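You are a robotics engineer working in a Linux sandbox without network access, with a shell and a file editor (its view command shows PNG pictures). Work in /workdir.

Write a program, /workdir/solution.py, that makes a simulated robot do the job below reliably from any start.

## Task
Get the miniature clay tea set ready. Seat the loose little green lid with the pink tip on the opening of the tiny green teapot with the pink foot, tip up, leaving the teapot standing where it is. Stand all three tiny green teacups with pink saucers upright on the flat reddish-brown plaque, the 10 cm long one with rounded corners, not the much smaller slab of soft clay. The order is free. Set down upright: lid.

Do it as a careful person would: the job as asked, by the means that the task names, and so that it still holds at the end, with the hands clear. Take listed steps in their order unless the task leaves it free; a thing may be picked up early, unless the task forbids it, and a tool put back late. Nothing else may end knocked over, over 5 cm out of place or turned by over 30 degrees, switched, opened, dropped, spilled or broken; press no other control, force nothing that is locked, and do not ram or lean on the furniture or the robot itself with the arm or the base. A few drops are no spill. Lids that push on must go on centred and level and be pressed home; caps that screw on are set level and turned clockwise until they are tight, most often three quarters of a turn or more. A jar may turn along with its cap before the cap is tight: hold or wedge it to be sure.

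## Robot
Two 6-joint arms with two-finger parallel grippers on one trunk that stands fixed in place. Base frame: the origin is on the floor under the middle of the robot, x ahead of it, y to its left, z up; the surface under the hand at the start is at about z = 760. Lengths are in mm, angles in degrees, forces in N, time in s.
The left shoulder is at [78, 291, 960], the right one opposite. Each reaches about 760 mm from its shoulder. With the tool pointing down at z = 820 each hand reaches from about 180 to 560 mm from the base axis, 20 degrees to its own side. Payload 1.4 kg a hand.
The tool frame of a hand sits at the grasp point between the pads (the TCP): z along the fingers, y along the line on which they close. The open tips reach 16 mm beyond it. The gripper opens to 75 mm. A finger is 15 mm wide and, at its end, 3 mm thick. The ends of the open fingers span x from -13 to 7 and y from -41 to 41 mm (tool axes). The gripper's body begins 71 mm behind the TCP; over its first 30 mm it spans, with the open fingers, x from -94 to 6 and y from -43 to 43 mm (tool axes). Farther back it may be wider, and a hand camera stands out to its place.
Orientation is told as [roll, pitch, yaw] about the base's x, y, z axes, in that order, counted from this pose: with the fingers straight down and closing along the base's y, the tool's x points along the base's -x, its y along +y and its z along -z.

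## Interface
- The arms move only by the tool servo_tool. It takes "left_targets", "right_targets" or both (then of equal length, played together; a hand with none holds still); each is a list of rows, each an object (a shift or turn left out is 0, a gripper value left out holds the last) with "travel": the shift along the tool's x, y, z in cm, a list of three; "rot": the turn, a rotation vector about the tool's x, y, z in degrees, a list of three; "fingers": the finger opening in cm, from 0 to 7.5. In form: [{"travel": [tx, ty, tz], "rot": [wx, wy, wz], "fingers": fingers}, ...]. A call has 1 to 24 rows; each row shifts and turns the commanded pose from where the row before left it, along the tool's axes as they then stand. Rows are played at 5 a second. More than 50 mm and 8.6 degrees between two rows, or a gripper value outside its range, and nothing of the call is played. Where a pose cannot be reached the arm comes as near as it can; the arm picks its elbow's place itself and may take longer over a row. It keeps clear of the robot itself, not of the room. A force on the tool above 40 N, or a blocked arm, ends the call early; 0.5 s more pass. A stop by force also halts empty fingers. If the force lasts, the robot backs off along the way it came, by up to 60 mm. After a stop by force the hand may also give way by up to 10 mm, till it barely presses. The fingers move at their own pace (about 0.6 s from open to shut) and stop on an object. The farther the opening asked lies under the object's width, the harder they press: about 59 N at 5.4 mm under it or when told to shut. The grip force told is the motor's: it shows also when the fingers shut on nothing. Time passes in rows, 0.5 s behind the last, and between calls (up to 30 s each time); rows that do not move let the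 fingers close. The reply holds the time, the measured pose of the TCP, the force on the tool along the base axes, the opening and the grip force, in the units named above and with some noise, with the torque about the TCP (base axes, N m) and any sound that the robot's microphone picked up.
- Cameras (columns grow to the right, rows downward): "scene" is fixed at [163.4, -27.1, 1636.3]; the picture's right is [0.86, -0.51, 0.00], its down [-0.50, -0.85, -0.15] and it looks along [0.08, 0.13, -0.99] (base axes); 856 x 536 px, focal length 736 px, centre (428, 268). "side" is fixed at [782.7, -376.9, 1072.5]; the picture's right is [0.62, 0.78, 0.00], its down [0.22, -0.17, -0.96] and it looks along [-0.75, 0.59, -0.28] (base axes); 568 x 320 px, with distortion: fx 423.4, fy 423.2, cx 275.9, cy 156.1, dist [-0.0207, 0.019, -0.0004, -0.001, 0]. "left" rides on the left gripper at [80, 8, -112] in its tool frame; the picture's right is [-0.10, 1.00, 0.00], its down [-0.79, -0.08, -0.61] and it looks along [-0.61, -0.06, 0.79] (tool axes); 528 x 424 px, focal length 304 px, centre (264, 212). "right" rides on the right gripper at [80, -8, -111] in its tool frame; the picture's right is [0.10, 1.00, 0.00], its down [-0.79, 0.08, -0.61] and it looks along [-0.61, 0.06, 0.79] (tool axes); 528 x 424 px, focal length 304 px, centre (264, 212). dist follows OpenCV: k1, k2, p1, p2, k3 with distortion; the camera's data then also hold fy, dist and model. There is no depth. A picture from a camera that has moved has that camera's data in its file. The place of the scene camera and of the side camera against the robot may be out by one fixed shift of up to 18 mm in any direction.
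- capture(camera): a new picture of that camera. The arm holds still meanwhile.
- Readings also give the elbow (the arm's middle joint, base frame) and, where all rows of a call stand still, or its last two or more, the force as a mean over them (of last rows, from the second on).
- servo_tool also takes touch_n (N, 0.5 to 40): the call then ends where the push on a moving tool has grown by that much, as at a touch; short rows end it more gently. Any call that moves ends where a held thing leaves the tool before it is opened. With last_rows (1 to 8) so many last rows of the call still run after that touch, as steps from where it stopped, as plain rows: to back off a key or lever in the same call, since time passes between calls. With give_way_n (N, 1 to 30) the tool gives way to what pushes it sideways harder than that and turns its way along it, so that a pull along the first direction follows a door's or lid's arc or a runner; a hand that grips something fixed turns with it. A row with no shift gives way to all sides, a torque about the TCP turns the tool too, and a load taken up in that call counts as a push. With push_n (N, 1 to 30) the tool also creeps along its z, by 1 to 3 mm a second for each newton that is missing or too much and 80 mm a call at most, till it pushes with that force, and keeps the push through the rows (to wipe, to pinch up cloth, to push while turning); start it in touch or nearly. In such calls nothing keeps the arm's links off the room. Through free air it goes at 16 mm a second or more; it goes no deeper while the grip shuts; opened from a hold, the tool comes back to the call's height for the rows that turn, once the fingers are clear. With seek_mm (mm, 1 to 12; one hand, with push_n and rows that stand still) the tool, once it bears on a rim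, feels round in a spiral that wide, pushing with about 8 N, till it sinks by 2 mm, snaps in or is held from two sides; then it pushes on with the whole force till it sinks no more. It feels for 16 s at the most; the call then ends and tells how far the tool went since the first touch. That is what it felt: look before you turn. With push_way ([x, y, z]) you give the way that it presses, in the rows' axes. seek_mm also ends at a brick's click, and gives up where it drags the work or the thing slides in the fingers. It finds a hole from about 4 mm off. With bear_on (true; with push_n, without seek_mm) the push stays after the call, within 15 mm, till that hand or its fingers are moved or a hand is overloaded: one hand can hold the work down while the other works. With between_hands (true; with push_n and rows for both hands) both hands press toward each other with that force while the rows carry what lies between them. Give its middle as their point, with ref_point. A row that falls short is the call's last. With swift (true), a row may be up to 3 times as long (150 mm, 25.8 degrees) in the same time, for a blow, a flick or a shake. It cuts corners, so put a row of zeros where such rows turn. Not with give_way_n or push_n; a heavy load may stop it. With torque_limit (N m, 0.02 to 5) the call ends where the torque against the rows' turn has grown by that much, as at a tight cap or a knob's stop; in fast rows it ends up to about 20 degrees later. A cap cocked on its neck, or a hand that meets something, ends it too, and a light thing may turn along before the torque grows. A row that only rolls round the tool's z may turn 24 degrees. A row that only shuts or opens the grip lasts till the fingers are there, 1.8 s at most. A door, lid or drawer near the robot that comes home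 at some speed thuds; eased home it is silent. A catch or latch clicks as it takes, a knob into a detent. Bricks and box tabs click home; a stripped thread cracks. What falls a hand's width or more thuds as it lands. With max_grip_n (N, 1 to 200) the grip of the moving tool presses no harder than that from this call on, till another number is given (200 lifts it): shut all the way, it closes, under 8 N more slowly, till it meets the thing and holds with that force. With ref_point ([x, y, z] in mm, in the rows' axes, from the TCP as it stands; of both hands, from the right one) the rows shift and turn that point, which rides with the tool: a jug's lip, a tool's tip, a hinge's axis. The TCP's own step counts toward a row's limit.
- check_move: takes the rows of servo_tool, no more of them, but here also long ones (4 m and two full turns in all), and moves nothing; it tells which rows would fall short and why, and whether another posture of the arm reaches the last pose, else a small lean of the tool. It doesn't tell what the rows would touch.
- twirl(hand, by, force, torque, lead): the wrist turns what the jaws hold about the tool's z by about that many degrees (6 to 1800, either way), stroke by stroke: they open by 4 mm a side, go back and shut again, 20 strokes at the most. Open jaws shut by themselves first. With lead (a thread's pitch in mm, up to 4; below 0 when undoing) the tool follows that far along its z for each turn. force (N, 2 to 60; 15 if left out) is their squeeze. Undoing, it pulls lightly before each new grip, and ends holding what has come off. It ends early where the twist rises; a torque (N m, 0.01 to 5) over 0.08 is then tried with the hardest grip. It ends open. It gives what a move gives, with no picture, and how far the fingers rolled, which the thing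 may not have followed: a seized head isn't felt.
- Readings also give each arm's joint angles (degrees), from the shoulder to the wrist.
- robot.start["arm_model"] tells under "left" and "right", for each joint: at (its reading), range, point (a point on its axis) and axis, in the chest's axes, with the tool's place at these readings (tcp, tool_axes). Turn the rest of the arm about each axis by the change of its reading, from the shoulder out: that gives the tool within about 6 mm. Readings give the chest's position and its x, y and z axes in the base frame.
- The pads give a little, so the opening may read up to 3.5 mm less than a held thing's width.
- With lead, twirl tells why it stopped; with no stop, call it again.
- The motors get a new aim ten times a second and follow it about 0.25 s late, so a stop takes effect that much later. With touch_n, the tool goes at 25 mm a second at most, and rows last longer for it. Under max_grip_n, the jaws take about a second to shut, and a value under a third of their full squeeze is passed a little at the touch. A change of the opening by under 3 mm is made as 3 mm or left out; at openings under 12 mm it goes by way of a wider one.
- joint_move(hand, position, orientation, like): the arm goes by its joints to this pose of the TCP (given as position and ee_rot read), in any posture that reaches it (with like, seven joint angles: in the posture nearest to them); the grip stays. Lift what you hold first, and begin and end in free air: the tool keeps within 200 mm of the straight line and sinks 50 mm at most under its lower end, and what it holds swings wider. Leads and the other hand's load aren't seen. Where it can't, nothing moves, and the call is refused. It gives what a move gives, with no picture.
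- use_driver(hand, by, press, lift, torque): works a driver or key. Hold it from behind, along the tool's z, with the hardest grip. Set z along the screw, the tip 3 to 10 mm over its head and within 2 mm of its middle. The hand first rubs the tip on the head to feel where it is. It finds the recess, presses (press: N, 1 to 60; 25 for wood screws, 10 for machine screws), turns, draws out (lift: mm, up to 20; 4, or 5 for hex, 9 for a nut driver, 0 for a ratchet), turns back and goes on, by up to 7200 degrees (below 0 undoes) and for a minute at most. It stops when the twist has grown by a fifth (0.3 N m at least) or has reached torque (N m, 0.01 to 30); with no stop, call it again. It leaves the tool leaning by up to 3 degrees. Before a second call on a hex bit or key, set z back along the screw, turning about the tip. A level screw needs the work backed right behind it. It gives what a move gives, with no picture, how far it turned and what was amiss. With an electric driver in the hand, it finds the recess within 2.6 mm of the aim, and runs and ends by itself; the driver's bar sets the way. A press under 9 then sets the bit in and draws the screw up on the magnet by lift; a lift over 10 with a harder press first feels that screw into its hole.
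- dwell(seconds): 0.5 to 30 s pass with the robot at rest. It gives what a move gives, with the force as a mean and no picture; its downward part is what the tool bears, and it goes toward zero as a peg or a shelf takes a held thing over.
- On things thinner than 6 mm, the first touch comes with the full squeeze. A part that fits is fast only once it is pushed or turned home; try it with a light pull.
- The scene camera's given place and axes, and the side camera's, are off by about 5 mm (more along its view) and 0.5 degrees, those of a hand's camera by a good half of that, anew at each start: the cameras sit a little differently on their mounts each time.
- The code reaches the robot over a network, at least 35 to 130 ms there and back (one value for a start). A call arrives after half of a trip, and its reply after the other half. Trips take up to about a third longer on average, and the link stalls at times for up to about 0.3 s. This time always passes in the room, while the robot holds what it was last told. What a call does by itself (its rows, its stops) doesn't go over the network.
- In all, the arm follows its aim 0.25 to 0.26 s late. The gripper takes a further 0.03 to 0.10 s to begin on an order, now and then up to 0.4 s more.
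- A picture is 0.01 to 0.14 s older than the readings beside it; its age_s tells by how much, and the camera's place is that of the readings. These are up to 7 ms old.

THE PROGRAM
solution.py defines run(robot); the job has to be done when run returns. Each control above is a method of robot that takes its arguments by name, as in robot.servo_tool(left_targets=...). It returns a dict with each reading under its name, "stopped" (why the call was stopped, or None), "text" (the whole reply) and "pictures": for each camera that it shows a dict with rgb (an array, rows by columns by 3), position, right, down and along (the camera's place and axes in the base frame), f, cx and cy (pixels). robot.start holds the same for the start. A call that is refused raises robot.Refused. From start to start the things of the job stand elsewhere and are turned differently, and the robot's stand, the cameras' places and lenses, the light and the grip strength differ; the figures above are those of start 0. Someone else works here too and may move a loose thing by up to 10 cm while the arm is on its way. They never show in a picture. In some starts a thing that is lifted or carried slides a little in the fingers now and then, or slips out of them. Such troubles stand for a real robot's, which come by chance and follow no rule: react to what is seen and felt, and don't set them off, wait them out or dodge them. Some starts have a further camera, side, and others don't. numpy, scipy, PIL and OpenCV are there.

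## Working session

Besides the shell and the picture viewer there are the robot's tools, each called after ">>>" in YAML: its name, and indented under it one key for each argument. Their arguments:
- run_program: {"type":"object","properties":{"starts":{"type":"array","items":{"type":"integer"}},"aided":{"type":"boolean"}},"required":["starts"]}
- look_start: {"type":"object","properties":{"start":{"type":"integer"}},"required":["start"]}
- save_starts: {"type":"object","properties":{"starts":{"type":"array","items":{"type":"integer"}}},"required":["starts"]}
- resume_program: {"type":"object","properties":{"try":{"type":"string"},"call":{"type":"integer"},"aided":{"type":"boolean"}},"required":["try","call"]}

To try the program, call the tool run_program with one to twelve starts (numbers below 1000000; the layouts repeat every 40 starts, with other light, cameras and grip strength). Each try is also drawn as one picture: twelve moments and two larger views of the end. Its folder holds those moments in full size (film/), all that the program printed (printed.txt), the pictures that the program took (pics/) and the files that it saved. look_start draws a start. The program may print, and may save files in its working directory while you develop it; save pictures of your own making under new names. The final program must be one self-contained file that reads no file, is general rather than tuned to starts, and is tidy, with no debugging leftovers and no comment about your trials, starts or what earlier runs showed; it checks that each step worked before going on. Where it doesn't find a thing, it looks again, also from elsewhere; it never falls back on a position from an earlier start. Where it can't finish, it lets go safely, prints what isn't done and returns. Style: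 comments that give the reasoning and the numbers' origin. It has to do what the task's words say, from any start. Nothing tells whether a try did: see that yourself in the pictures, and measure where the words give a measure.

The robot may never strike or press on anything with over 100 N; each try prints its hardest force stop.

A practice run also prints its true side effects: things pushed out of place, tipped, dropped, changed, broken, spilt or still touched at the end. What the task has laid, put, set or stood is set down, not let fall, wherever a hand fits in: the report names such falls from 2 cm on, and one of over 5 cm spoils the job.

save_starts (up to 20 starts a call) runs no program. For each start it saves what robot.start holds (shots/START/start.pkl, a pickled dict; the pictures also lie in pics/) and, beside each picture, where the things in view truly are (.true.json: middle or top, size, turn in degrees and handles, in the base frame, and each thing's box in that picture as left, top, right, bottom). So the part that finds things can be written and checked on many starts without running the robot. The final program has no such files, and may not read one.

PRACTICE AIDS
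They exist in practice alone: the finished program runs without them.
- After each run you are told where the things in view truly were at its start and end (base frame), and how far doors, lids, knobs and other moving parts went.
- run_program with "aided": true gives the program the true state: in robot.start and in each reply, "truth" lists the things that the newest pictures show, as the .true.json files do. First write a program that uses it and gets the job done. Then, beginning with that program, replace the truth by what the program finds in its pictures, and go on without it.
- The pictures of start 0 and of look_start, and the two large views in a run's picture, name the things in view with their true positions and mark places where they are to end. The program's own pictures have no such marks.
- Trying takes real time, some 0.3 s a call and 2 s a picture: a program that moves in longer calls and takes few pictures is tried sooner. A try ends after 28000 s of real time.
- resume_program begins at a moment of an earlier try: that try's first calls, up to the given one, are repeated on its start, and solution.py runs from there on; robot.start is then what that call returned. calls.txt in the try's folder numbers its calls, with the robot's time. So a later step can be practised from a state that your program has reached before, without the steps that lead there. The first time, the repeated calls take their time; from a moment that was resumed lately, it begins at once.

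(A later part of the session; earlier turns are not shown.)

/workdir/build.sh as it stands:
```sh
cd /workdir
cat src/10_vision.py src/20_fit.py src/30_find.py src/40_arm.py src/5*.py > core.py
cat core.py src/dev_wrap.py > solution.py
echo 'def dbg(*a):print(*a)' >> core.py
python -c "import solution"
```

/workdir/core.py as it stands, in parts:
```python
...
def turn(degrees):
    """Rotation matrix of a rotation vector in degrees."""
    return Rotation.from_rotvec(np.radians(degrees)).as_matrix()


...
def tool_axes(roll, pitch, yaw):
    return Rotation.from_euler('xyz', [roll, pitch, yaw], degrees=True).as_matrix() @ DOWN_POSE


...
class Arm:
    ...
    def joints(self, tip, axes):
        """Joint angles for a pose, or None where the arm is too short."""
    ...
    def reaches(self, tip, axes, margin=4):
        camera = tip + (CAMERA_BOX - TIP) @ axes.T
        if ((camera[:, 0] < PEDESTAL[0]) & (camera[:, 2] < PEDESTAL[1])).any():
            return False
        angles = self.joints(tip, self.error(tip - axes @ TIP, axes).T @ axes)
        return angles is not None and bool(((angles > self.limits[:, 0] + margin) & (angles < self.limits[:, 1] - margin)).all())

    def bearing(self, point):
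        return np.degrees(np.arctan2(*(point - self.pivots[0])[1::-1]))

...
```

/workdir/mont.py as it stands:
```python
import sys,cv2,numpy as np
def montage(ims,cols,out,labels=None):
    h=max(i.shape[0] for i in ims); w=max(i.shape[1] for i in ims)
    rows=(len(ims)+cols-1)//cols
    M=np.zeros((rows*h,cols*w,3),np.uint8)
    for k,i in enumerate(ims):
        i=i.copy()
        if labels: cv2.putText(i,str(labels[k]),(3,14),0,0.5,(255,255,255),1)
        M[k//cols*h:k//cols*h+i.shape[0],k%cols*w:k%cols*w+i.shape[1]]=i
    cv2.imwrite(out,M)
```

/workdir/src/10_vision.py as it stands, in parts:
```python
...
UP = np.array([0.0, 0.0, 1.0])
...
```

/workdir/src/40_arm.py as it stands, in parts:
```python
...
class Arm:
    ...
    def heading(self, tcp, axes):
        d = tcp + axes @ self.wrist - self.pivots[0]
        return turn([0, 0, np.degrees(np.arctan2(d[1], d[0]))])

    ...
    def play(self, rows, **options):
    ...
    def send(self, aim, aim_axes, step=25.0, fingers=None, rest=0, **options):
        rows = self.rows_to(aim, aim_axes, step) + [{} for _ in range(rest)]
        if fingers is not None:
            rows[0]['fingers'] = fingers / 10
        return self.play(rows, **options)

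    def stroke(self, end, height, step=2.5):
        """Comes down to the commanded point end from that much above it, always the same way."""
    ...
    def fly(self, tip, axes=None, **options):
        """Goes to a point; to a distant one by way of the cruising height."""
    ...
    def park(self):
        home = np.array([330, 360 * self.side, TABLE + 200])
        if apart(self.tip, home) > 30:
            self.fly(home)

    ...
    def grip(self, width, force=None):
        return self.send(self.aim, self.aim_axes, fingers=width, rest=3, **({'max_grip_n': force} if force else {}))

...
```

```bash
cd /workdir && cat src/50_job.py
```

```text
HOVER = np.array([15.0, 0.0, 110.0])
FIRST_STATIONS = [(x, y) for y in (-150, 150) for x in (260, 370, 480)]
MORE_STATIONS = [(x, y) for y in (-320, -10, 10, 320) for x in (230, 320, 420, 530)]
GAP = 24.0
SQUEEZE = 20
TIER_GRIP = 6.8
SPOTS = np.array([(-28, 9, 0), (0, -9, 0), (28, 9, 0), (-28, -12, 0), (0, 12, 0), (28, -12, 0)], float)
HAND = np.array([(x, side * (GAP / 2 + thick), 16 - d) for d, thick in ((10, 8), (25, 12), (40, 18), (55, 26), (70, 34), (87, 36))
                 for side in (-1, 0, 1) for x in np.linspace(9, -8 - 1.05 * d, 2 + d // 25)]) - TIP
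Load = namedtuple('Load', 'foot axes width origin')


class Job:
    def __init__(self, robot):
        self.robot = robot
        self.arms = [Arm(robot, 'left'), Arm(robot, 'right')]
        self.arm = None
        self.views = []
        self.leads = []
        self.plaque = None
        self.load = None

    def take(self, arm):
        """Makes this the arm at work, with the other one out of its way."""
        if arm is not self.arm:
            for other in self.arms:
                if other is not arm:
                    other.park()
            self.arm = arm
        if not arm.calibrated and self.plaque:
            self.calibrate()

    def calibrate(self):
        arm = self.arm
        arm.calibrated = True
        for height in (110, 80):
            arm.fly(self.plaque[0] + [20, 0, height], fingers=75)
            picture = arm.look().picture
            camera, share = fit_mount(picture, arm.camera_axes, arm.camera_told, arm.width)
            if share > 0.6:
                arm.camera = camera
            view = arm.view_of(picture)
            plaque = find_plaque(view, self.plaque[0], 150)
            if plaque:
                self.plaque = plaque
                _, _, tilt, share = fit_slab(view, PLAQUE, *plaque, tilt_weight=0.05)
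                if share > 0.55:
                    arm.lean -= arm.heading(arm.tcp, arm.read_axes).T @ turn_of(tilt)
        dbg('calibrated', arm.name, arm.lean, share)  # dev

    def observe(self, point):
        """Looks down at a point from a safe height, and notes all that is seen."""
        tip = np.r_[point[:2], TABLE] + HOVER
        order = sorted(self.arms, key=lambda arm: (abs(arm.bearing(tip)) > 65, arm is not self.arm))
        self.take(next((arm for arm in order if arm.easy_axes(tip) is not None), order[0]))
        self.arm.fly(tip)
        return self.note_view(self.arm.look())

    def note_view(self, view):
        centre = view.at_height(view.centre - (0, 60), TABLE)
        things = [thing._replace(kind='placed cup') if thing.kind == 'cup' and is_on_red(view, thing.foot) else thing
                  for thing in find_things(view, centre, 220)]
        self.leads = things + [lead for lead in self.leads if all(apart(lead.foot, thing.foot) > 15 for thing in things)]
        view.things, view.plaque = things, find_plaque(view, centre, 220)
        self.plaque = view.plaque or self.plaque
        self.views.append(view)
        return view

    def visit(self, station):
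        self.take(self.arms[int(station[1] < 0)])
        tip = np.r_[station, CRUISE + 10]
        if self.arm.easy_axes(tip) is not None:
            self.arm.fly(tip, fingers=75)
            self.note_view(self.arm.look())

    def survey(self):
        middle = np.array([400, 0, TABLE])
        self.plaque = find_plaque(View(self.robot.start['pictures']['scene']), middle, 350)
        if not self.plaque:
            for arm in self.arms:
                arm.park()
            self.plaque = find_plaque(View(self.robot.capture(camera='scene')['pictures']['scene']), middle, 350)
        for station in FIRST_STATIONS:
            self.visit(station)

    def search(self, found, near):
        """Looks from one station after the other, the nearest first, until found() holds."""
        for station in sorted(FIRST_STATIONS + MORE_STATIONS, key=lambda s: np.hypot(*(near[:2] - s))):
            if found():
                break
            self.visit(station)
        return found()

    def lead_on(self, kinds, near=np.array([400, 0, TABLE])):
        """The likeliest place of a thing of these kinds."""
        leads = self.search(lambda: [lead for lead in self.leads if lead.kind in kinds], near)
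        if not leads:
            raise Setback('no %s is to be seen' % kinds[0])
        return max(leads, key=lambda lead: lead.score)

    def locate(self, *kinds):
        """Brings a hand over a thing of these kinds.  Returns the view and the thing."""
        lead = self.lead_on(kinds)
        for _ in range(8):
            self.leads = [other for other in self.leads if other.kind not in kinds or apart(other.foot, lead.foot) > 25]
            view = self.observe(lead.foot)
            near = [thing for thing in view.things if thing.kind in kinds and thing.score > 0.8 and apart(thing.foot, lead.foot) < 35]
            if near:
                return view, min(near, key=lambda thing: apart(thing.foot, lead.foot))
            lead = self.lead_on(kinds, lead.foot)
        raise Setback('no %s is where it seemed to be' % kinds[0])

    def crowding(self, points):
        """How many of these points no picture has shown to be free."""
        points = points[points[:, 2] < TABLE + 100]
        for view in self.views[-12:]:
            free = view.values('open', points) > 0
            if view.plaque:
                free |= self.over_plaque(view.at_height(view.project(points), TABLE + 6), view.plaque, 0)
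            points = points[~free]
        return len(points)

    @staticmethod
    def over_plaque(points, plaque, margin):
        return (abs((points - plaque[0]) @ turn([0, 0, plaque[1]]))[..., :2] < np.array([50, 35]) - margin).all(-1)

    def plan(self, arms, source, target, grip_cost=lambda yaw: 0.0):
        """The arm and the tool's axes at both ends of a transfer.  The lean is the same at both ends."""
        def best_yaw(arm, lean, tip, extra):
            options = [(np.inf, 0)]
            for yaw in range(-105, 106, 15):
                axes = tool_axes(0, -lean, yaw)
                if arm.reaches(tip, axes) and arm.reaches(tip + 35 * UP, axes):
                    cost = ((yaw - arm.bearing(tip)) / 60) ** 2 + extra(yaw)
                    options.append((cost + 0.3 * self.crowding(tip + HAND @ axes.T) if len(arms) == 1 else cost, yaw))
            return min(options)

        options = []
        for arm in arms:
            for lean in (-8, -4, 0, 4, 8, 12, 16, 20, 25, 30):
                (a, first), (b, second) = best_yaw(arm, lean, source, grip_cost), best_yaw(arm, lean, target, lambda yaw: 0)
                stretch = sum((arm.bearing(point) / 70) ** 4 for point in (source, target))
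                options.append((a + b + ((lean - 4) / 8) ** 2 + stretch, arm.side, lean, first, second))
        cost, side, lean, first, second = min(options)
        dbg('plan', len(arms), side, cost, lean, first, second)  # dev
        if cost == np.inf:
            raise Setback('out of reach')
        return self.arms[side < 0], tool_axes(0, -lean, first), tool_axes(0, -lean, second)

    def close_look(self, kind, foot, within):
        view = self.arm.look()
        near = [thing for thing in find_things(view, foot, within) if thing.kind == kind]
        if not near:
            raise Setback('the %s is no longer there' % kind)
        return view, min(near, key=lambda thing: apart(thing.foot, foot)).foot

    def fit(self, view, shape, foot, least=0.35, **options):
        foot, share = fit_round(view, shape, foot, **options)
        if share < least:
            raise Setback('the outline does not fit (%.2f)' % share)
        return foot

    def straddle(self, shape, foot, height, tolerance):
        """Sets the open fingertips at that height on both sides of a thing whose floor is known."""
        arm = self.arm
        for _ in range(5):
            arm.settle(foot + height * UP, 0.7 * np.array(tolerance))
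            view = arm.look()
            foot = level(view, self.fit(view, shape, foot, fixed_range=True), shape['anchor'], foot[2])
            error = view.tip - foot - height * UP
            across = error @ view.tool[:, 1]
            dbg('straddle', error, across)  # dev
            if np.hypot(*error[:2]) < tolerance[0] and abs(across) < tolerance[1] and abs(error[2]) < tolerance[2]:
                break
        return view, foot

    def shut_on(self, foot, least, most):
        arm = self.arm
        arm.grip(0, SQUEEZE)
        self.load = Load(arm.axes.T @ (foot - arm.tip), arm.axes.T, arm.width, (foot, arm.axes))
        dbg('shut', arm.width)  # dev
        if not least < arm.width < most:
            self.load = None
            raise Setback('the grip is %.1f mm wide' % arm.width)

    @property
    def held(self):
        """The foot of the thing in the hand."""
        return self.arm.tip + self.arm.axes @ self.load.foot

    def check_hold(self):
        if self.arm.width < 3:
            self.load = None
            raise Setback('it slipped out')

    def carry(self, foot, axes):
        """Carries the load, low, until its foot is at that point."""
        arm = self.arm
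        arm.nudge((foot[2] + 5 - self.held[2]) * UP, step=8)
        self.check_hold()
        arm.go(foot - axes @ self.load.foot, axes, step=15, rest=1)
        self.check_hold()

    def set_down(self, foot):
        arm = self.arm
        arm.nudge(foot + 8 * UP - self.held, step=5)
        arm.touch(arm.tip[2] + foot[2] - self.held[2])
        self.let_go()

    def let_go(self):
        arm = self.arm
        arm.nudge(4 * UP)
        arm.grip(20)
        self.load = None
        arm.nudge(30 * UP, step=6)

    def recover(self):
        arm = self.arm
        if self.load and arm.width > 3:
            foot, axes = self.load.origin
            self.carry(foot + 34 * UP, axes)
            self.set_down(foot)
        self.load = None
        if arm.tip[2] < TABLE + 45:
            arm.grip(GAP)
            arm.nudge(35 * UP, step=8)

    def pick_cup(self, foot, axes):
        arm = self.arm
        arm.fly(foot + 50 * UP, axes, fingers=0)
        view, foot = self.close_look('cup', foot, 20)
        arm.nudge(foot + 26 * UP - arm.tip, step=5)
        view, foot = self.close_look('cup', foot, 10)
        foot = self.fit(view, CUP, foot, 0.2, fixed_range=True)
        arm.nudge((foot - arm.tip) * [1, 1, 0] - 5 * UP)
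        arm.touch(foot[2] + CUP_RIM + 4)
        foot = level(view, foot, CUP_RIM, arm.tip[2] - 4 * abs(arm.axes[2, 0]) - 1.2 - CUP_RIM)
        arm.send(arm.tcp + 10 * UP, arm.aim_axes, step=5)
        arm.grip(GAP + 2)
        view, foot = self.straddle(CUP, foot, CUP_RIM - 3.5, (2.5, 1.2, 1.2))
        self.shut_on(foot, 6, 16)

    def move_cup(self, placed):
        centre, yaw = self.plaque
        spots = centre + SPOTS @ turn([0, 0, yaw]).T
        choice = np.argmax([min([30] + [apart(spot, foot) for foot in placed]) for spot in spots])
        lead = self.lead_on(['cup'])
        self.take(self.plan(self.arms, lead.foot + 8 * UP, spots[choice] + 12 * UP)[0])
        view, cup = self.locate('cup')
        handle = handle_direction(view, cup.foot)
        fingers = np.array([(x, y, 7) for x in (-5, 0, 5, 9) for y in (-16, -12, 12, 16)])

        def grip_cost(yaw):
            return 5 * np.sin(np.radians(yaw - handle)) ** 4 + 12 * np.mean(
                view.values('wood', cup.foot + fingers @ turn([0, 0, yaw]).T))

        _, pick, place = self.plan([self.arm], cup.foot + 8 * UP, spots[choice] + 12 * UP, grip_cost)
        dbg('cup', cup.foot, handle)  # dev
        self.pick_cup(cup.foot, pick)
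        self.leads = [lead for lead in self.leads if apart(lead.foot, cup.foot) > 20]
        spot = spots[choice]
        for _ in range(3):
            self.carry(spot + 32 * UP, place)
            plaque = find_plaque(self.arm.look(), centre, 160)
            if not plaque:
                raise Setback('the plaque is no longer there')
            self.plaque = centre, yaw = plaque[0], yaw + (plaque[1] - yaw + 90) % 180 - 90
            spot = centre + turn([0, 0, yaw]) @ SPOTS[choice]
            if apart(spot, self.held) < 15:
                return self.set_down(spot + 6 * UP)
        raise Setback('the plaque keeps moving')

    def placed_cups(self):
        if not self.plaque or not self.observe(self.plaque[0]).plaque:
            near, self.plaque = self.plaque[0] if self.plaque else np.array([400, 0, TABLE]), None
            if not self.search(lambda: self.plaque, near) or not self.observe(self.plaque[0]).plaque:
                raise Setback('the plaque is not to be seen')
        view = self.views[-1]
        feet = [level(view, thing.foot, CUP_RIM, TABLE + 6) for thing in view.things if 'cup' in thing.kind and thing.score > 0.7]
        return [foot for foot in feet if self.over_plaque(foot, view.plaque, 9)]

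    def do_cups(self):
        placed = self.placed_cups()
        dbg('placed', len(placed))  # dev
        if len(placed) >= 3:
            return True
        self.move_cup(placed)
        return False

    def tip_offset(self, view, foot, up=UP):
        """How far (px) the lid's pink tip shows from where it would on a lid with this foot and axis."""
        point = foot + LID_TIP * up
        uv, strength = spot(view, 'pink', point, 3, 1.5)
        return uv - view.project(point), strength

    def pick_lid(self, foot, axes):
        arm = self.arm
        arm.fly(foot + 42 * UP, axes, fingers=GAP)
        view, foot = self.close_look('lid', foot, 20)
        arm.nudge(self.fit(view, LID, foot) + 17 * UP - arm.tip, step=5)
        foot = self.fit(arm.look(), LID, self.fit(view, LID, foot))
        arm.nudge((foot - arm.tip) * [1, 1, 0] - 7 * UP)
        arm.touch(foot[2] + 1)
        view = arm.look()
        ends = np.array([(x, y * (arm.width / 2 + 1), 0) for x in (-5.3, 5.3) for y in (-1, 1)])
        foot = level(view, self.fit(view, LID, foot), LID['anchor'], (view.tip + ends @ view.tool.T)[:, 2].min())
        arm.send(arm.tcp + (TIER_GRIP + 4) * UP, arm.aim_axes)
        view, foot = self.straddle(LID, foot, TIER_GRIP, (2.2, 0.5, 0.9))
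        self.lid_tip = self.tip_offset(view, foot)[0]
        self.shut_on(foot, 6, 10)
        view = arm.look()
        uv = view.project(foot + LID_TIP * UP) + self.tip_offset(view, foot)[0] - self.lid_tip
        foot = view.at_height(uv, foot[2] + LID_TIP) - LID_TIP * UP
        self.load = self.load._replace(foot=view.tool.T @ (foot - view.tip))

    def look_past_lid(self):
        """A view in which the lid in the hand is marked as hiding what is behind it."""
        self.check_hold()
        view = self.arm.look()
        view.lid, axes = view.tip + view.tool @ self.load.foot, view.tool @ self.load.axes
        offset, strength = self.tip_offset(view, view.lid, axes[:, 2])
        view.slide = (offset - self.lid_tip) / view.scale(view.lid)
        dbg('slide', view.slide, strength, self.arm.width)  # dev
        view.cover(view.lid + LID['parts'][0][1] @ axes.T, mask=view.hidden)
        return view

    def seat_lid(self, pot, axes):
        arm = self.arm
        ahead, across, mouth = unit(-axes[:, 0] * [1, 1, 0]), axes[:, 1], MOUTH_HEIGHT * UP
        for _ in range(3):
            self.carry(pot + mouth + 12 * ahead + 17 * UP, axes)
            view = self.look_past_lid()
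            pots = [thing.foot for thing in find_things(view, pot, 130) if thing.kind == 'pot']
            if not pots:
                raise Setback('the teapot is no longer there')
            shift, pot = apart(pot, pots[0]), pots[0]
            if shift < 15:
                break
        pot = self.fit(view, POT, pot)
        end = pot + mouth + 8 * ahead + 6 * UP + arm.tcp - self.held
        arm.stroke(end, 22)
        view = self.look_past_lid()
        pot = self.fit(view, POT, pot)
        pot = self.fit(view, MOUTH, pot, fixed_range=True)
        shape = imprint(view, POT, pot)
        goal = 2.2 * across
        end = end + pot + mouth + goal - view.lid - 4.4 * UP
        grid = np.c_[np.mgrid[-2:2.01:0.1, -2:2.01:0.1].reshape(2, -1).T, np.zeros(41 * 41)]
        belief = np.exp(-(grid ** 2).sum(1) / (2 * 0.6 ** 2))
        lip_felt = False
        for count in range(16):
            arm.stroke(end, 24)
            view = self.look_past_lid()
            seen = self.fit(view, shape, pot, fixed_range=True)
            resting = level(view, seen, MOUTH_HEIGHT, view.lid[2] - MOUTH_HEIGHT)
            if not lip_felt and 1.2 < apart(view.lid, resting) < 4.5:
                lip_felt = True
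                end = end + (resting - pot) * UP
                pot = resting
            pot = level(view, seen, MOUTH_HEIGHT, pot[2])
            offset = view.lid - pot - mouth
            dbg('stroke', count, goal[:2], offset, arm.tcp[2] - arm.aim[2], pot)  # dev
            if np.hypot(*offset[:2]) < 1.8:
                if -1.6 <= offset[2] < -0.5:
                    arm.nudge(-2.5 * UP)
                if self.held[2] - pot[2] - MOUTH_HEIGHT < -1.6:
                    return self.let_go()
            belief *= 1 - 0.7 * np.exp(-((grid - offset)[:, :2] ** 2).sum(1) / (2 * 0.4 ** 2))
            miss = (goal - offset) * [1, 1, 0]
            aim = grid[belief.argmax()] if lip_felt else goal
            end, goal = end + aim - goal + (0.7 if count < 2 else 0.5) * miss, aim
        raise Setback('the lid does not go in')

    def do_lid(self):
        lid, pot = self.lead_on(['lid']), self.lead_on(['pot'])
        self.take(self.plan(self.arms, lid.foot + 7 * UP, pot.foot + 29 * UP)[0])
        pot = self.locate('pot')[1]
        lid = self.locate('lid')[1]
        _, pick, place = self.plan([self.arm], lid.foot + 7 * UP, pot.foot + 29 * UP)
        self.pick_lid(lid.foot, pick)
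        self.seat_lid(pot.foot, place)
        self.arm.look()
        self.observe(pot.foot)
        return True

    def persist(self, task, tries):
        """Repeats a task until it tells that it is done."""
        for _ in range(tries):
            try:
                if task():
                    return True
            except Setback as setback:
                dbg('SETBACK', setback)  # dev
                try:
                    self.recover()
                except Setback:
                    pass
        return False


def run(robot):
    job = Job(robot)
    job.survey()
    lid = job.persist(job.do_lid, 2)
    cups = job.persist(job.do_cups, 6)
    for arm in job.arms:
        arm.park()
    print('lid', lid, 'cups', cups)
```

View /workdir/start0/pics/000_scene.png

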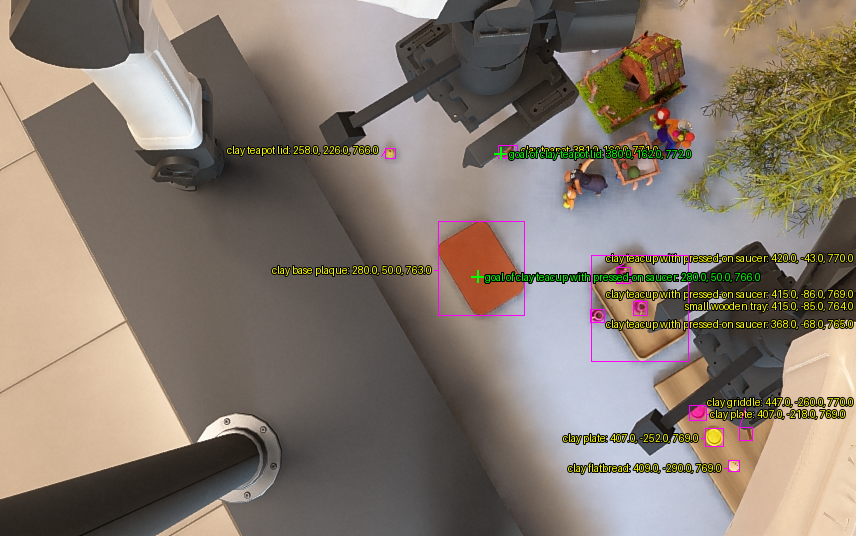

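```bash
cd /workdir && ls runs && cat res.py pics.py dv.py an30.py && cat runs/017_41/dbg.txt && ls runs/017_41 && cat shots/0/pics/*scene.true.json | head -c 3000
```

```text
003_start1
004_start12
005_start3
006_start16
006_start3
006_start7
007_start17
008_start17
009_start17
010_start17
011_start17
012_start17
013_start17
014_start0
014_start25
015_start40
015_start50
015_start54
015_start55
015_start57
015_start62
015_start68
015_start70
015_start73
015_start75
016_start57
017_start40
017_start41
017_start42
017_start43
017_start44
017_start45
017_start46
017_start47
018_start40
019_start40
019_start43
"""Outcome of aided runs from the logged truth."""
import pickle,glob,sys,numpy as np
for f in sorted(glob.glob(f'runs/{sys.argv[1]}*/dbg.txt')):
    L=open(f).read().splitlines();n=sum('stroke' in l for l in L)
    print(f.split('/')[1],'strokes',n,[l[l.index('shut')+5:] for l in L if 'shut' in l],'|',' ; '.join(' '.join(l.split()) for l in L if any(k in l for k in('SETBACK','STOP','sound'))) [:400])
from dv import *
import sys
# usage: pics.py half  run:idx,idx run:idx ...
half=int(sys.argv[1]);ims=[];lab=[]
for a in sys.argv[2:]:
    r,I=a.split(':');L=pickle.load(open(glob.glob(f'runs/{r[:3]}_start{r[4:]}/log.pkl')[0],'rb'))
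    for i in eval('['+I.replace('-',',*range(',0)+']'):
        d=L[i];v=vw(d)
        ims.append(cv2.resize(crop(v,v.tip+[0,0,-5],half,4,gain=1.3),(200,200),interpolation=cv2.INTER_AREA) if half else cv2.resize(v.rgb.clip(0,255).astype('uint8')[...,::-1],(330,265)));lab.append(f"{r[4:]}.{i} {d['tag'][:9]}")
montage(ims,min(len(ims),8 if half else 4),'v/a.png',lab)
from core import *
import pickle,glob
from mont import montage
np.set_printoptions(precision=2,suppress=True,linewidth=200)
def vw(d):
    v=View(d['picture'],d['position'],d['axes']);v.hidden=d['hidden'].copy();v.tool=d['tool'];v.tip=d['tip'];v.d=d;return v
def crop(v,X,half=24,z=8,pts=(),gain=1.0):
    u=np.round(v.project(X)).astype(int);im=np.pad(v.rgb,((300,300),(300,300),(0,0)))
    c=im[u[1]-half+300:u[1]+half+300,u[0]-half+300:u[0]+half+300]
    c=cv2.resize(np.clip(c*gain,0,255).astype('uint8')[...,::-1],None,fx=z,fy=z,interpolation=cv2.INTER_CUBIC)
    for P,col in pts:
        for p in P:cv2.circle(c,tuple(np.round((p-u+half)*z-.5).astype(int).tolist()),1,col,-1)
    return c
def sil(v,shape,foot,axes=np.eye(3)):
    out=[]
    for part in shape['parts']:
        s=foot+part[1]@axes.T;i,n=outline(v,s);out+=list(v.project(s[i]))
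    return out
def start_views(s):
    from tr import truth
    st=pickle.load(open(f'shots/{s}/start.pkl','rb'));import json
    for cam in ('left','right','scene'):
        v=View(st['pictures'][cam]);v.things=json.load(open(glob.glob(f'shots/{s}/pics/*{cam}.true.json')[0]))['things'];v.cam=cam;v.start=st;yield v
from dv import *
ims=[];lab=[];n=0
for f in sorted(glob.glob('runs/017*/log.pkl')):
    L=pickle.load(open(f,'rb'));P=[np.array(t['centre']) for d in L for t in d['truth'] if t['name']=='clay base plaque' and 'centre' in t][0]
    for i,d in enumerate(L):
        if d['tag'] not in('move_cup','observe','visit'):continue
        v=vw(d);c=v.at_height(v.centre-(0,60),760);r=find_plaque(v,c,220) if d['tag']!='move_cup' else find_plaque(v,np.r_[P[:2],760],160);n+=1
        if (r is None and d['tag']=='move_cup') or (r and apart(r[0],P)>25):
            im=v.rgb.clip(0,255).astype('uint8')[...,::-1].copy();m=v.channel('is red')>.17;im[m&(np.indices(m.shape).sum(0)%2==0)]=(0,255,0)
            ims.append(cv2.resize(im,(330,265),interpolation=cv2.INTER_AREA));lab.append(f"{f[14:16]}.{i} {r[0][:2].round() if r else ''}")
print(n,lab);montage(ims[:12],4,'v/a.png',lab)cat: runs/017_41/dbg.txt: No such file or directory
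```

```bash
cd /workdir && cat runs/017_start41/dbg.txt && ls runs/017_start41 && cat runs/017_start41/printed.txt | head -40; wc -l runs/017_start41/calls.txt; python -c "
import json
d=json.load(open('shots/0/pics/000_scene.true.json'))
for t in d['things']: print(t)
" | cut -c1-330
```

```text
  0     4 ['stopped', 'text', 'taken', 'truth', 'pictures']
  2     5 calibrated right [-2.85 -2.07  0.  ] 1.00
  7    19 calibrated left [ 2.21 -2.85  0.  ] 1.00
 10    25 plan 2 1 0.02 4 -15 0
 12    29 plan 1 1 0.94 4 -30 0
 14    38 touch -2.99 4.34 9.37
 16    43 straddle [-0.48  0.13 -0.14] -0.13
 16    45 shut 8.20
 18    50 slide [-0.07 -0.29] 25.36 8.20
 19    53 slide [-0.19 -0.3 ] 21.66 8.20
 20    57 slide [-0.09 -0.24] 23.01 8.20
 20    57 stroke 0 [0.  2.2] [1.03 3.29 0.  ] 10.09 [480.25 262.26 759.45]
 21    61 slide [-0.11 -0.25] 23.16 8.20
 21    61 stroke 1 [0. 0.] [ 0.1   0.04 -2.69] 8.20 [480.05 262.24 759.45]
 24    69 placed 0
 24    69 plan 2 -1 0.32 4 15 45
 25    75 plan 1 -1 8.10 8 -45 45
 25    75 cup [ 486.03 -133.18  760.  ] 300.00
 27    83 touch 2.30 3.38 11.15
 28    92 straddle [ 0.93 -1.55 -0.62] -0.46
 28    95 shut 10.50
 29   104 touch 1.74 6.97 14.21
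 30   112 placed 1
 30   112 plan 2 -1 0.31 4 30 45
 31   114 plan 1 -1 12.63 0 30 45
 31   114 cup [472.27 -88.88 760.  ] 230.00
 33   122 touch 2.14 4.62 12.24
 34   133 straddle [-1.09  0.92 -0.8 ] 1.34
 35   133 straddle [-1.47  0.71 -1.06] 1.35
 36   140 straddle [0.15 1.55 0.46] 1.27
 37   140 straddle [0.13 1.51 0.54] 1.24
 38   140 straddle [0.12 1.5  0.54] 1.24
 38   143 shut 9.00
 39   152 touch 1.92 7.58 15.02
 40   158 placed 2
 40   158 plan 2 -1 0.43 4 30 60
 41   161 plan 1 -1 9.54 4 105 60
 41   161 cup [449.05 -49.3  760.  ] 310.00
 43   172 touch 0.29 1.33 9.69
 44   182 straddle [-1.81  3.51 -0.39] 0.84
 45   191 straddle [-1.86  2.09  0.29] 1.26
 46   191 straddle [-1.78  2.12  0.29] 1.17
 47   191 straddle [-1.85  2.05  0.29] 1.25
 48   191 straddle [-1.78  2.09  0.29] 1.17
 48   194 shut 9.80
 49   203 touch 1.56 7.52 14.55
 50   211 placed 3
calls.txt
dbg.txt
film
film.png
log.pkl
pics
printed.txt
solution.py
lid True cups True
50 pictures; 
192 runs/017_start41/calls.txt
{'name': 'clay teapot lid', 'centre': [258.0, 226.0, 766.0], 'size': [12.0, 12.0, 13.0], 'yaw': 67.0, 'tilt': 0, 'foot_top_z': [760.0, 773.0], 'box': [385, 148, 395, 158]}
{'name': 'clay teapot', 'centre': [381.0, 160.0, 771.0], 'size': [34.0, 24.0, 23.0], 'yaw': -77.0, 'tilt': 0, 'foot_top_z': [760.0, 783.0], 'box': [498, 145, 517, 158]}
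{'name': 'clay teacup with pressed-on saucer', 'centre': [420.0, -43.0, 770.0], 'size': [18.0, 16.0, 12.0], 'yaw': 47.0, 'tilt': 0, 'foot_top_z': [764.0, 776.0], 'box': [616, 267, 630, 283]}
{'name': 'clay base plaque', 'top': [280.0, 50.0, 766.0], 'size': [88.0, 60.0], 'yaw': -90.0}
{'name': 'clay teacup with pressed-on saucer', 'centre': [415.0, -86.0, 769.0], 'size': [17.0, 15.0, 11.0], 'yaw': -128.0, 'tilt': 0, 'foot_top_z': [764.0, 775.0], 'box': [633, 301, 647, 315]}
{'name': 'clay teacup with pressed-on saucer', 'centre': [368.0, -68.0, 765.0], 'size': [18.0, 15.0, 10.0], 'yaw': 169.0, 'tilt': 0, 'foot_top_z': [760.0, 770.0], 'box': [590, 309, 604, 322]}
{'name': 'small wooden tray', 'centre': [415.0, -85.0, 764.0], 'size': [110.0, 70.0, 9.0], 'yaw': -90.0, 'tilt': 0, 'foot_top_z': [760.0, 769.0], 'box': [591, 255, 688, 361]}
{'name': 'clay plate', 'centre': [407.0, -218.0, 769.0], 'size': [20.0, 20.0, 3.0], 'yaw': -90.0, 'tilt': 0, 'foot_top_z': [768.0, 771.0], 'box': [689, 405, 706, 420]}
{'name': 'clay cooking stove', 'centre': [443.0, -212.0, 774.0], 'size': [30.0, 26.0, 11.0], 'yaw': -82.0, 'tilt': 0, 'foot_top_z': [768.0, 779.0]}
{'name': 'clay plate', 'centre': [407.0, -252.0, 769.0], 'size': [20.0, 20.0, 3.0], 'yaw': -90.0, 'tilt': 0, 'foot_top_z': [768.0, 771.0], 'box': [705, 428, 723, 446]}
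{'name': 'clay griddle', 'centre': [447.0, -260.0, 770.0], 'size': [35.0, 23.0, 5.0], 'yaw': -110.0, 'tilt': 0, 'foot_top_z': [768.0, 773.0], 'box': [739, 427, 752, 440]}
{'name': 'clay water well', 'centre': [507.0, -217.0, 793.0], 'size': [46.0, 42.0, 50.0], 'yaw': -80.0, 'tilt': 0, 'foot_top_z': [768.0, 818.0]}
{'name': 'clay flatbread', 'centre': [409.0, -290.0, 769.0], 'size': [13.0, 11.0, 2.0], 'yaw': -90.0, 'tilt': 0, 'foot_top_z': [768.0, 770.0], 'box': [728, 460, 739, 471]}
{'name': 'clay base plaque', 'centre': [280.0, 50.0, 763.0], 'size': [100.0, 70.0, 6.0], 'yaw': -90.0, 'tilt': 0, 'foot_top_z': [760.0, 766.0], 'box': [438, 221, 524, 315]}
{'name': 'clay tree', 'centre': [513.0, -278.0, 803.0], 'size': [44.0, 40.0, 70.0], 'yaw': -60.0, 'tilt': 0, 'foot_top_z': [768.0, 838.0]}
{'name': 'clay water pitcher', 'centre': [453.0, -302.0, 776.0], 'size': [18.0, 18.0, 17.0], 'yaw': -90.0, 'tilt': 0, 'foot_top_z': [768.0, 785.0]}
```

```bash
cd /workdir && cat > src/dev_creep.py <<'E'

import pickle
np.set_printoptions(precision=2, suppress=True, linewidth=200)
def dbg(*a): print(*a)
def run(robot):
    out=[]
    arms=[Arm(robot,'left'),Arm(robot,'right')]
    for arm, pts in zip(arms, ([(260,200),(380,160),(470,230)], [(270,-200),(420,-80),(480,-130)])):
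        for a in arms:
            if a is not arm: a.park()
        for p in pts:
            tip = np.r_[p, 880.]
            arm.fly(tip+14*UP, fingers=20)
            axes = arm.aim_axes.copy(); end = arm.aim - 14*UP
            H=arm.heading(arm.tcp,arm.read_axes)
            for k in range(8):
                arm.send(end+14*UP, axes, step=8)
                arm.stroke(end, 14)
                T=[arm.tip]
                if k%2: arm.send(arm.tcp, arm.read_axes, rest=1)
                else: arm.play([{}])
                T.append(arm.tip)
                arm.grip(14); T.append(arm.tip); arm.grip(8); T.append(arm.tip); arm.grip(20); T.append(arm.tip)
                out.append((arm.name,p,k,(np.array(T)-tip)@H))
    pickle.dump(out,open('creep.pkl','wb'))
E
cat src/10_vision.py src/20_fit.py src/30_find.py src/40_arm.py src/dev_creep.py > solution.py
```

```text
(no output)
```

>>> run_program:
  starts: [43,40]
  aided: true

```text
start 43: the program ran to its end; ended at 476 s after 296 calls; force stops 0; side effects: none; picture: runs/020_start43/film.png
truly, at the start (base frame, mm): clay teapot lid middle [344.0, 304.0, 766.0], turned -150.0 degrees; clay teapot middle [488.0, 203.0, 771.0], turned 126.0 degrees; clay teacup with pressed-on saucer middle [454.0, -123.0, 770.0], turned 120.0 degrees; clay base plaque top [330.0, 50.0, 766.0], turned -90.0 degrees; clay teacup with pressed-on saucer middle [465.0, -86.0, 769.0], turned -128.0 degrees; clay teacup with pressed-on saucer middle [462.0, -54.0, 769.0], turned -78.0 degrees; clay base plaque middle [330.0, 50.0, 763.0], turned -90.0 degrees; small wooden tray middle [465.0, -85.0, 764.0], turned -90.0 degrees; clay plate middle [457.0, -218.0, 769.0], turned -90.0 degrees; clay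 plate middle [457.0, -252.0, 769.0], turned -90.0 degrees; clay cooking stove middle [493.0, -212.0, 774.0], turned -82.0 degrees; orange clay figurine middle [462.0, 67.0, 779.0], turned -90.0 degrees; clay flatbread middle [459.0, -290.0, 769.0], turned -90.0 degrees; clay griddle middle [497.0, -260.0, 770.0], turned -110.0 degrees; clay ox middle [489.0, 73.0, 787.0], turned -90.0 degrees; clay watermelon middle [534.0, 52.0, 804.0], turned -90.0 degrees
truly, at the end (base frame, mm): clay teapot lid middle [344.0, 304.0, 766.0], turned -150.0 degrees; clay teapot middle [488.0, 203.0, 771.0], turned 126.0 degrees; clay teacup with pressed-on saucer middle [454.0, -123.0, 770.0], turned 120.0 degrees; clay base plaque top [330.0, 50.0, 766.0], turned -90.0 degrees; clay teacup with pressed-on saucer middle [465.0, -86.0, 769.0], turned -128.0 degrees; clay teacup with pressed-on saucer middle [462.0, -54.0, 769.0], turned -78.0 degrees; small wooden tray middle [465.0, -85.0, 764.0], turned -90.0 degrees; clay cooking stove middle [493.0, -212.0, 774.0], turned -82.0 degrees; clay plate middle [457.0, -218.0, 769.0], turned -90.0 degrees; clay water well middle [557.0, -217.0, 793.0], turned -80.0 degrees; clay plate middle [457.0, -252.0, 769.0], turned -90.0 degrees; clay griddle middle [497.0, -260.0, 770.0], turned -110.0 degrees; clay tree middle [563.0, -278.0, 803.0], turned -60.0 degrees; clay flatbread middle [459.0, -290.0, 769.0], turned -90.0 degrees; clay watermelon middle [534.0, 52.0, 804.0], turned -90.0 degrees; display board middle [515.0, -290.0, 764.0], turned -90.0 degrees
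truly, parts that move: banding wheel plate turns from 0 (shut) to 360 (open) degrees: -0 at the start, -0 to -0 on the way, -0 at the end; clay house door turns from 0 (shut) to 100 (open) degrees: 38 at the start, 38 to 38 on the way, 38 at the end

start 40: the program ran to its end; ended at 483 s after 296 calls; force stops 0; side effects: none; picture: runs/020_start40/film.png
truly, at the start (base frame, mm): clay teapot lid middle [258.0, 226.0, 766.0], turned 67.0 degrees; clay teapot middle [381.0, 160.0, 771.0], turned -77.0 degrees; clay teacup with pressed-on saucer middle [420.0, -43.0, 770.0], turned 47.0 degrees; clay base plaque top [280.0, 50.0, 766.0], turned -90.0 degrees; clay teacup with pressed-on saucer middle [415.0, -86.0, 769.0], turned -128.0 degrees; clay teacup with pressed-on saucer middle [368.0, -68.0, 765.0], turned 169.0 degrees; clay base plaque middle [280.0, 50.0, 763.0], turned -90.0 degrees; orange clay figurine middle [412.0, 67.0, 779.0], turned -90.0 degrees; small wooden tray middle [415.0, -85.0, 764.0], turned -90.0 degrees; clay plate middle [407.0, -218.0, 769.0], turned -90.0 degrees; clay ox middle [439.0, 73.0, 787.0], turned -90.0 degrees; clay cooking stove middle [443.0, -212.0, 774.0], turned -82.0 degrees; clay plate middle [407.0, -252.0, 769.0], turned -90.0 degrees; clay watermelon half middle [483.0, 74.0, 800.0], turned -90.0 degrees; clay watermelon half middle [480.0, 64.0, 800.0], turned -90.0 degrees; clay watermelon middle [484.0, 52.0, 804.0], turned -90.0 degrees
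truly, at the end (base frame, mm): clay teapot lid middle [258.0, 226.0, 766.0], turned 67.0 degrees; clay teapot middle [381.0, 160.0, 771.0], turned -77.0 degrees; clay teacup with pressed-on saucer middle [420.0, -43.0, 770.0], turned 47.0 degrees; clay base plaque top [280.0, 50.0, 766.0], turned -90.0 degrees; clay teacup with pressed-on saucer middle [415.0, -86.0, 769.0], turned -128.0 degrees; clay teacup with pressed-on saucer middle [368.0, -68.0, 765.0], turned 169.0 degrees; clay water well middle [507.0, -217.0, 793.0], turned -80.0 degrees; clay cooking stove middle [443.0, -212.0, 774.0], turned -82.0 degrees; small wooden tray middle [415.0, -85.0, 764.0], turned -90.0 degrees; clay plate middle [407.0, -218.0, 769.0], turned -90.0 degrees; clay tree middle [513.0, -278.0, 803.0], turned -60.0 degrees; clay griddle middle [447.0, -260.0, 770.0], turned -110.0 degrees; clay plate middle [407.0, -252.0, 769.0], turned -90.0 degrees; clay watermelon middle [484.0, 52.0, 804.0], turned -90.0 degrees; display board middle [465.0, -290.0, 764.0], turned -90.0 degrees; clay water pitcher middle [453.0, -302.0, 776.0], turned -90.0 degrees
truly, parts that move: clay house door turns from 0 (shut) to 100 (open) degrees: 38 at the start, 38 to 38 on the way, 38 at the end
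```

```bash
cd /workdir && cat > an33.py <<'E'
import pickle,glob,numpy as np,sys
np.set_printoptions(precision=2,suppress=True,linewidth=200)
for f in sorted(glob.glob(f'runs/{sys.argv[1]}*/creep.pkl')):
    o=pickle.load(open(f,'rb'))
    for i in range(0,len(o),8):
        T=np.array([x[3] for x in o[i:i+8]])
        print(o[i][0][0],o[i][1],'end',T[1:,0].mean(0),'sd',T[1:,0].std(0),'| keep',abs(T[::2,1]-T[::2,0]).max(0),abs(T[::2,3]-T[::2,1]).max(0),'| relax',(T[1::2,1]-T[1::2,0]).mean(0),abs(T[1::2,3]-T[1::2,1]).max(0))
E
python an33.py 020
```

```text
l (260, 200) end [1.06 0.76 3.21] sd [0.44 0.32 0.43] | keep [0.73 0.4  0.7 ] [0.8  0.44 1.2 ] | relax [-0.28  0.08 -0.23] [0.09 0.22 0.  ]
l (380, 160) end [1.24 1.69 4.02] sd [0.79 0.24 1.23] | keep [0.1  0.04 0.1 ] [1.04 0.8  1.2 ] | relax [-0.09  0.51 -0.  ] [0.11 0.26 0.3 ]
l (470, 230) end [0.48 1.65 4.06] sd [0.47 0.29 1.2 ] | keep [0.85 0.11 0.7 ] [0.41 0.16 2.8 ] | relax [-0.14  0.71  0.08] [0.03 0.23 0.1 ]
r (270, -200) end [1.85 1.36 3.45] sd [0.28 0.34 0.14] | keep [0.09 0.13 0.  ] [1.   1.18 1.5 ] | relax [-0.18  0.26  0.1 ] [0.04 0.31 0.1 ]
r (420, -80) end [1.16 1.52 4.08] sd [0.27 0.16 0.67] | keep [0.4  0.27 0.4 ] [1.23 0.61 3.4 ] | relax [-0.23  0.54  0.15] [0.61 0.23 0.4 ]
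r (480, -130) end [-0.51  1.54 -2.53] sd [0.39 0.24 1.34] | keep [0.09 0.03 0.1 ] [1.17 0.26 4.  ] | relax [-0.86  0.51 -0.25] [1.14 0.26 1.3 ]
l (260, 200) end [0.84 0.12 2.91] sd [0.45 0.18 0.18] | keep [0.08 0.19 0.1 ] [0.89 0.64 1.29] | relax [-0.17  0.08 -0.02] [0.07 0.18 0.  ]
l (380, 160) end [0.23 0.79 2.21] sd [0.28 0.42 0.36] | keep [0.19 0.07 0.1 ] [1.13 0.41 2.79] | relax [-0.1   0.28  0.15] [0.14 0.37 0.1 ]
l (470, 230) end [0.   1.24 3.05] sd [0.56 0.15 0.87] | keep [0.24 0.11 0.3 ] [0.33 0.51 2.  ] | relax [-0.14  0.53 -0.07] [0.48 0.17 0.6 ]
r (270, -200) end [1.47 1.36 3.28] sd [0.4  0.25 0.35] | keep [0.13 0.06 0.1 ] [0.64 0.62 1.2 ] | relax [-0.13  0.38  0.05] [0.09 0.22 0.  ]
r (420, -80) end [0.52 1.5  3.3 ] sd [0.26 0.15 1.04] | keep [0.09 0.05 0.2 ] [1.22 0.43 2.39] | relax [-0.09  0.41  0.15] [0.17 0.32 0.1 ]
r (480, -130) end [-0.62  0.25 -2.69] sd [0.81 0.37 2.26] | keep [0.3  0.44 0.4 ] [1.97 0.7  4.1 ] | relax [-0.68  0.33 -0.12] [1.34 0.5  1.4 ]
```

```bash
cd /workdir && cat > an34.py <<'E'
from core import *
import pickle
np.set_printoptions(precision=1,suppress=True,linewidth=200)
class R: start=pickle.load(open('shots/3/start.pkl','rb'))
a=Arm(R,'right');print(a.limits.T, a.pivots)
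for p in [(270,-200,880),(420,-80,880),(480,-130,880),(480,-130,770),(454,-123,770),(500,-40,770),(530,-100,770),(300,50,775),(350,100,775)]:
    p=np.array(p,float)
    for lean in (0,8,16):
        ax=turn(-lean*turn([0,0,a.bearing(p)])[:,1])@tool_axes(0,0,0)
        print(p,lean,a.joints(p,ax),a.reaches(p,ax))
E
sh build.sh; python an34.py; python - <<'E'
import json,glob,numpy as np
T={}
for s in range(40):
    seen={}
    for f in glob.glob(f'/workdir/shots/{s}/pics/*.true.json'):
        for t in json.load(open(f))['things']:
            if 'centre' in t and any(k in t['name'] for k in('teacup','teapot','plaque','wooden tray')): seen[(t['name'][5:16],tuple(t['centre']))]=1
    for k,c in seen: T.setdefault(k,[]).append(c)
for k,v in T.items():
    v=np.array(v);print(k,len(v),v.min(0),v.max(0))
E
```

```text
[[-148.  -88.    2.  -88.    2. -118.]
 [ 173.  118.  175.   88.  178.  118.]] [[  60.  -299.8  919.3]
 [  76.4 -288.3  960.2]
 [ 160.  -229.8 1203.7]
 [ 365.7  -85.8 1179.1]
 [ 397.4  -63.7 1104.7]
 [ 364.6  -86.3 1069.8]]
[ 270. -200.  880.] 0 [ 21.4   3.8 120.2  56.   90.   21.4] True
[ 270. -200.  880.] 8 [ 20.9  -4.3 127.5  48.8  89.4  21. ] True
[ 270. -200.  880.] 16 [ 20.4 -12.5 134.8  41.7  88.6  20.6] True
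[420. -80. 880.] 0 [28.5 45.7 60.  74.3 90.  28.5] True
[420. -80. 880.] 8 [28.3 36.  75.7 60.3 89.6 28.3] True
[420. -80. 880.] 16 [28.1 27.8 88.9 47.2 89.1 28.2] True
[ 480. -130.  880.] 0 [20.1 58.9 35.8 85.3 90.  20.1] False
[ 480. -130.  880.] 8 [19.9 45.1 60.2 66.6 89.7 20. ] True
[ 480. -130.  880.] 16 [19.8 35.5 76.7 51.8 89.4 19.9] True
[ 480. -130.  770.] 0 [20.1 60.9 57.1 61.9 90.  20.1] True
[ 480. -130.  770.] 8 [19.9 51.2 74.9 45.9 89.7 20. ] True
[ 480. -130.  770.] 16 [19.8 43.8 89.1 31.1 89.4 19.9] True
[ 454. -123.  770.] 0 [21.9 54.9 68.6 56.4 90.  21.9] True
[ 454. -123.  770.] 8 [21.8 46.5 83.7 41.8 89.7 21.8] True
[ 454. -123.  770.] 16 [21.7 39.7 96.6 27.7 89.3 21.7] True
[500. -40. 770.] 0 None False
[500. -40. 770.] 8 [28.1 67.6 43.4 61.  89.6 28.1] True
[500. -40. 770.] 16 [27.9 56.1 66.2 41.7 89.3 28. ] True
[ 530. -100.  770.] 0 None False
[ 530. -100.  770.] 8 [21.1 68.5 41.4 62.  89.7 21.1] True
[ 530. -100.  770.] 16 [21.  56.6 65.1 42.3 89.4 21.1] True
[300.  50. 775.] 0 [50.8 49.3 78.1 52.6 90.  50.8] True
[300.  50. 775.] 8 [50.5 41.8 91.5 38.7 89.3 50.6] True
[300.  50. 775.] 16 [ 50.2  35.7 103.4  24.9  88.5  50.4] True
[350. 100. 775.] 0 [50.  71.1 35.9 73.  90.  50. ] True
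[350. 100. 775.] 8 [49.8 57.7 61.9 52.4 89.4 49.9] True
[350. 100. 775.] 16 [49.6 49.3 78.7 36.  88.8 49.8] True
teapot lid 40 [225.  67. 766.] [457. 366. 766.]
teapot 40 [368.  89. 771.] [583. 307. 771.]
teacup with 120 [ 368. -177.  765.] [558.  29. 770.]
 wooden tra 36 [ 415. -135.  764.] [515. -35. 764.]
base plaque 38 [280.   0. 763.] [380. 100. 763.]
```

```bash
cd /workdir && sed -n 1,200p runs/017_start40/dbg.txt | cut -c1-110 | grep -v slide | head -70; python - <<'E'
import json,glob,numpy as np
# cup positions relative to tray
for s in range(40):
    seen={}
    for f in glob.glob(f'/workdir/shots/{s}/pics/*.true.json'):
        for t in json.load(open(f))['things']:
            if 'centre' in t and any(k in t['name'] for k in('teacup','wooden tray')): seen[(t['name'][5:10],tuple(t['centre']))]=t
    tr=[t for k,t in seen.items() if 'wood' in t['name']]
    cups=[t for k,t in seen.items() if 'cup' in t['name']]
    off=[t for t in cups if t['foot_top_z'][0]<763]
    if off: print(s,[(np.array(t['centre'])-(tr[0]['centre'] if tr else 0),t['yaw']) for t in off], tr and tr[0]['yaw'])
E
```

```text
  0     4 ['stopped', 'text', 'taken', 'truth', 'pictures']
  2     6 calibrated right [-0.93  0.9   0.  ] 1.00
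  7    20 calibrated left [ 1.78 -2.36  0.  ] 1.00
 10    27 plan 2 1 0.47 0 -45 -15
 12    30 plan 1 1 0.50 4 -60 -30
 14    40 touch -2.25 2.48 8.22
 16    52 straddle [ 2.43 -1.85  1.03] 1.18
 17    57 straddle [ 1.29 -0.97 -0.72] 0.63
 18    57 straddle [ 1.28 -0.96 -0.72] 0.62
 19    57 straddle [ 1.26 -0.94 -0.72] 0.61
 20    57 straddle [ 1.26 -0.92 -0.72] 0.62
 20    59 STOP stopped in row 1 (left hand): the force on the tool passed its limit at 40 N (the readings are 
 20    59 SETBACK stopped in row 1 (left hand): the force on the tool passed its limit at 40 N (the readings a
 20    62 plan 2 1 0.49 4 -60 -30
 22    68 plan 1 1 0.49 4 -60 -15
 24    78 touch -2.65 0.75 6.09
 26    83 straddle [ 0.38  0.5  -0.19] 0.58
 27    83 straddle [ 0.37  0.52 -0.19] 0.58
 28    83 straddle [ 0.39  0.5  -0.2 ] 0.59
 29    83 straddle [ 0.38  0.51 -0.2 ] 0.58
 30    83 straddle [ 0.36  0.51 -0.2 ] 0.57
 30    85 STOP stopped in row 1 (left hand): the force on the tool passed its limit at 59 N (the readings are 
 30    85 SETBACK stopped in row 1 (left hand): the force on the tool passed its limit at 59 N (the readings a
 31    92 placed 0
 31    92 plan 2 -1 0.53 4 30 60
 32    98 plan 1 -1 10.29 4 30 60
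 32    98 cup [419.16 -41.84 760.  ] 40.00
 34   107 touch 3.23 4.23 12.92
 35   123 straddle [ 0.38  0.18 -1.29] -0.04
 36   134 straddle [ 1.75  1.25 -1.31] 0.21
 37   136 straddle [ 1.49  1.03 -1.04] 0.15
 37   139 shut 9.90
 38   143 SETBACK the plaque is no longer there
 38   153 touch -1.19 4.72 11.58
 39   164 placed 0
 39   164 plan 2 -1 0.54 4 30 60
 40   167 plan 1 -1 4.07 0 15 60
 40   167 cup [368.47 -67.4  760.  ] 170.00
 42   177 touch -3.34 2.72 9.92
 42   192 STOP None [ 0.41 -4.5  29.35]
 42   192 SETBACK the arm fell short
 42   196 STOP None [  0.27  -0.96 -32.7 ]
 43   199 placed 0
 43   199 plan 2 -1 0.49 4 30 60
 44   201 plan 1 -1 12.54 4 45 60
 44   201 cup [413.86 -85.17 760.  ] 230.00
 46   210 touch 1.45 3.39 10.36
 47   217 straddle [0.49 1.84 0.18] 0.96
 47   220 shut 9.60
 48   225 SETBACK the plaque is no longer there
 48   235 touch -0.60 6.62 14.01
 49   247 placed 0
 49   247 plan 2 -1 0.54 4 30 60
 50   249 plan 1 -1 3.37 4 15 60
 50   249 cup [368.37 -68.26 760.  ] 170.00
 52   258 touch -2.93 4.93 10.01
 52   271 STOP None [ 6.33  6.54 26.54]
 52   271 SETBACK the arm fell short
 52   274 STOP None [ -7.31  -5.89 -32.31]
 53   278 placed 0
 53   278 plan 2 -1 0.49 4 30 60
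 54   280 plan 1 -1 12.84 4 45 60
 54   280 cup [415.73 -83.58 760.  ] 230.00
 56   290 touch 1.56 10.52 17.60
 57   306 straddle [2.18 2.4  2.58] 0.14
 58   317 straddle [ 0.13  0.51 -2.4 ] 0.28
 59   325 straddle [2.01 0.17 0.44] -1.30
 60   325 straddle [1.93 0.1  0.44] -1.30
 61   325 straddle [2.   0.19 0.44] -1.28
 61   328 shut 9.40
0 [(array([-47.,  17.,   1.]), 169.0)] -90.0
10 [(array([47., 40.,  1.]), 14.0)] -90.0
15 [(array([-21.,  64.,   2.]), 180.0)] -90.0
30 [(array([43., 22.,  1.]), -98.0)] -90.0
```

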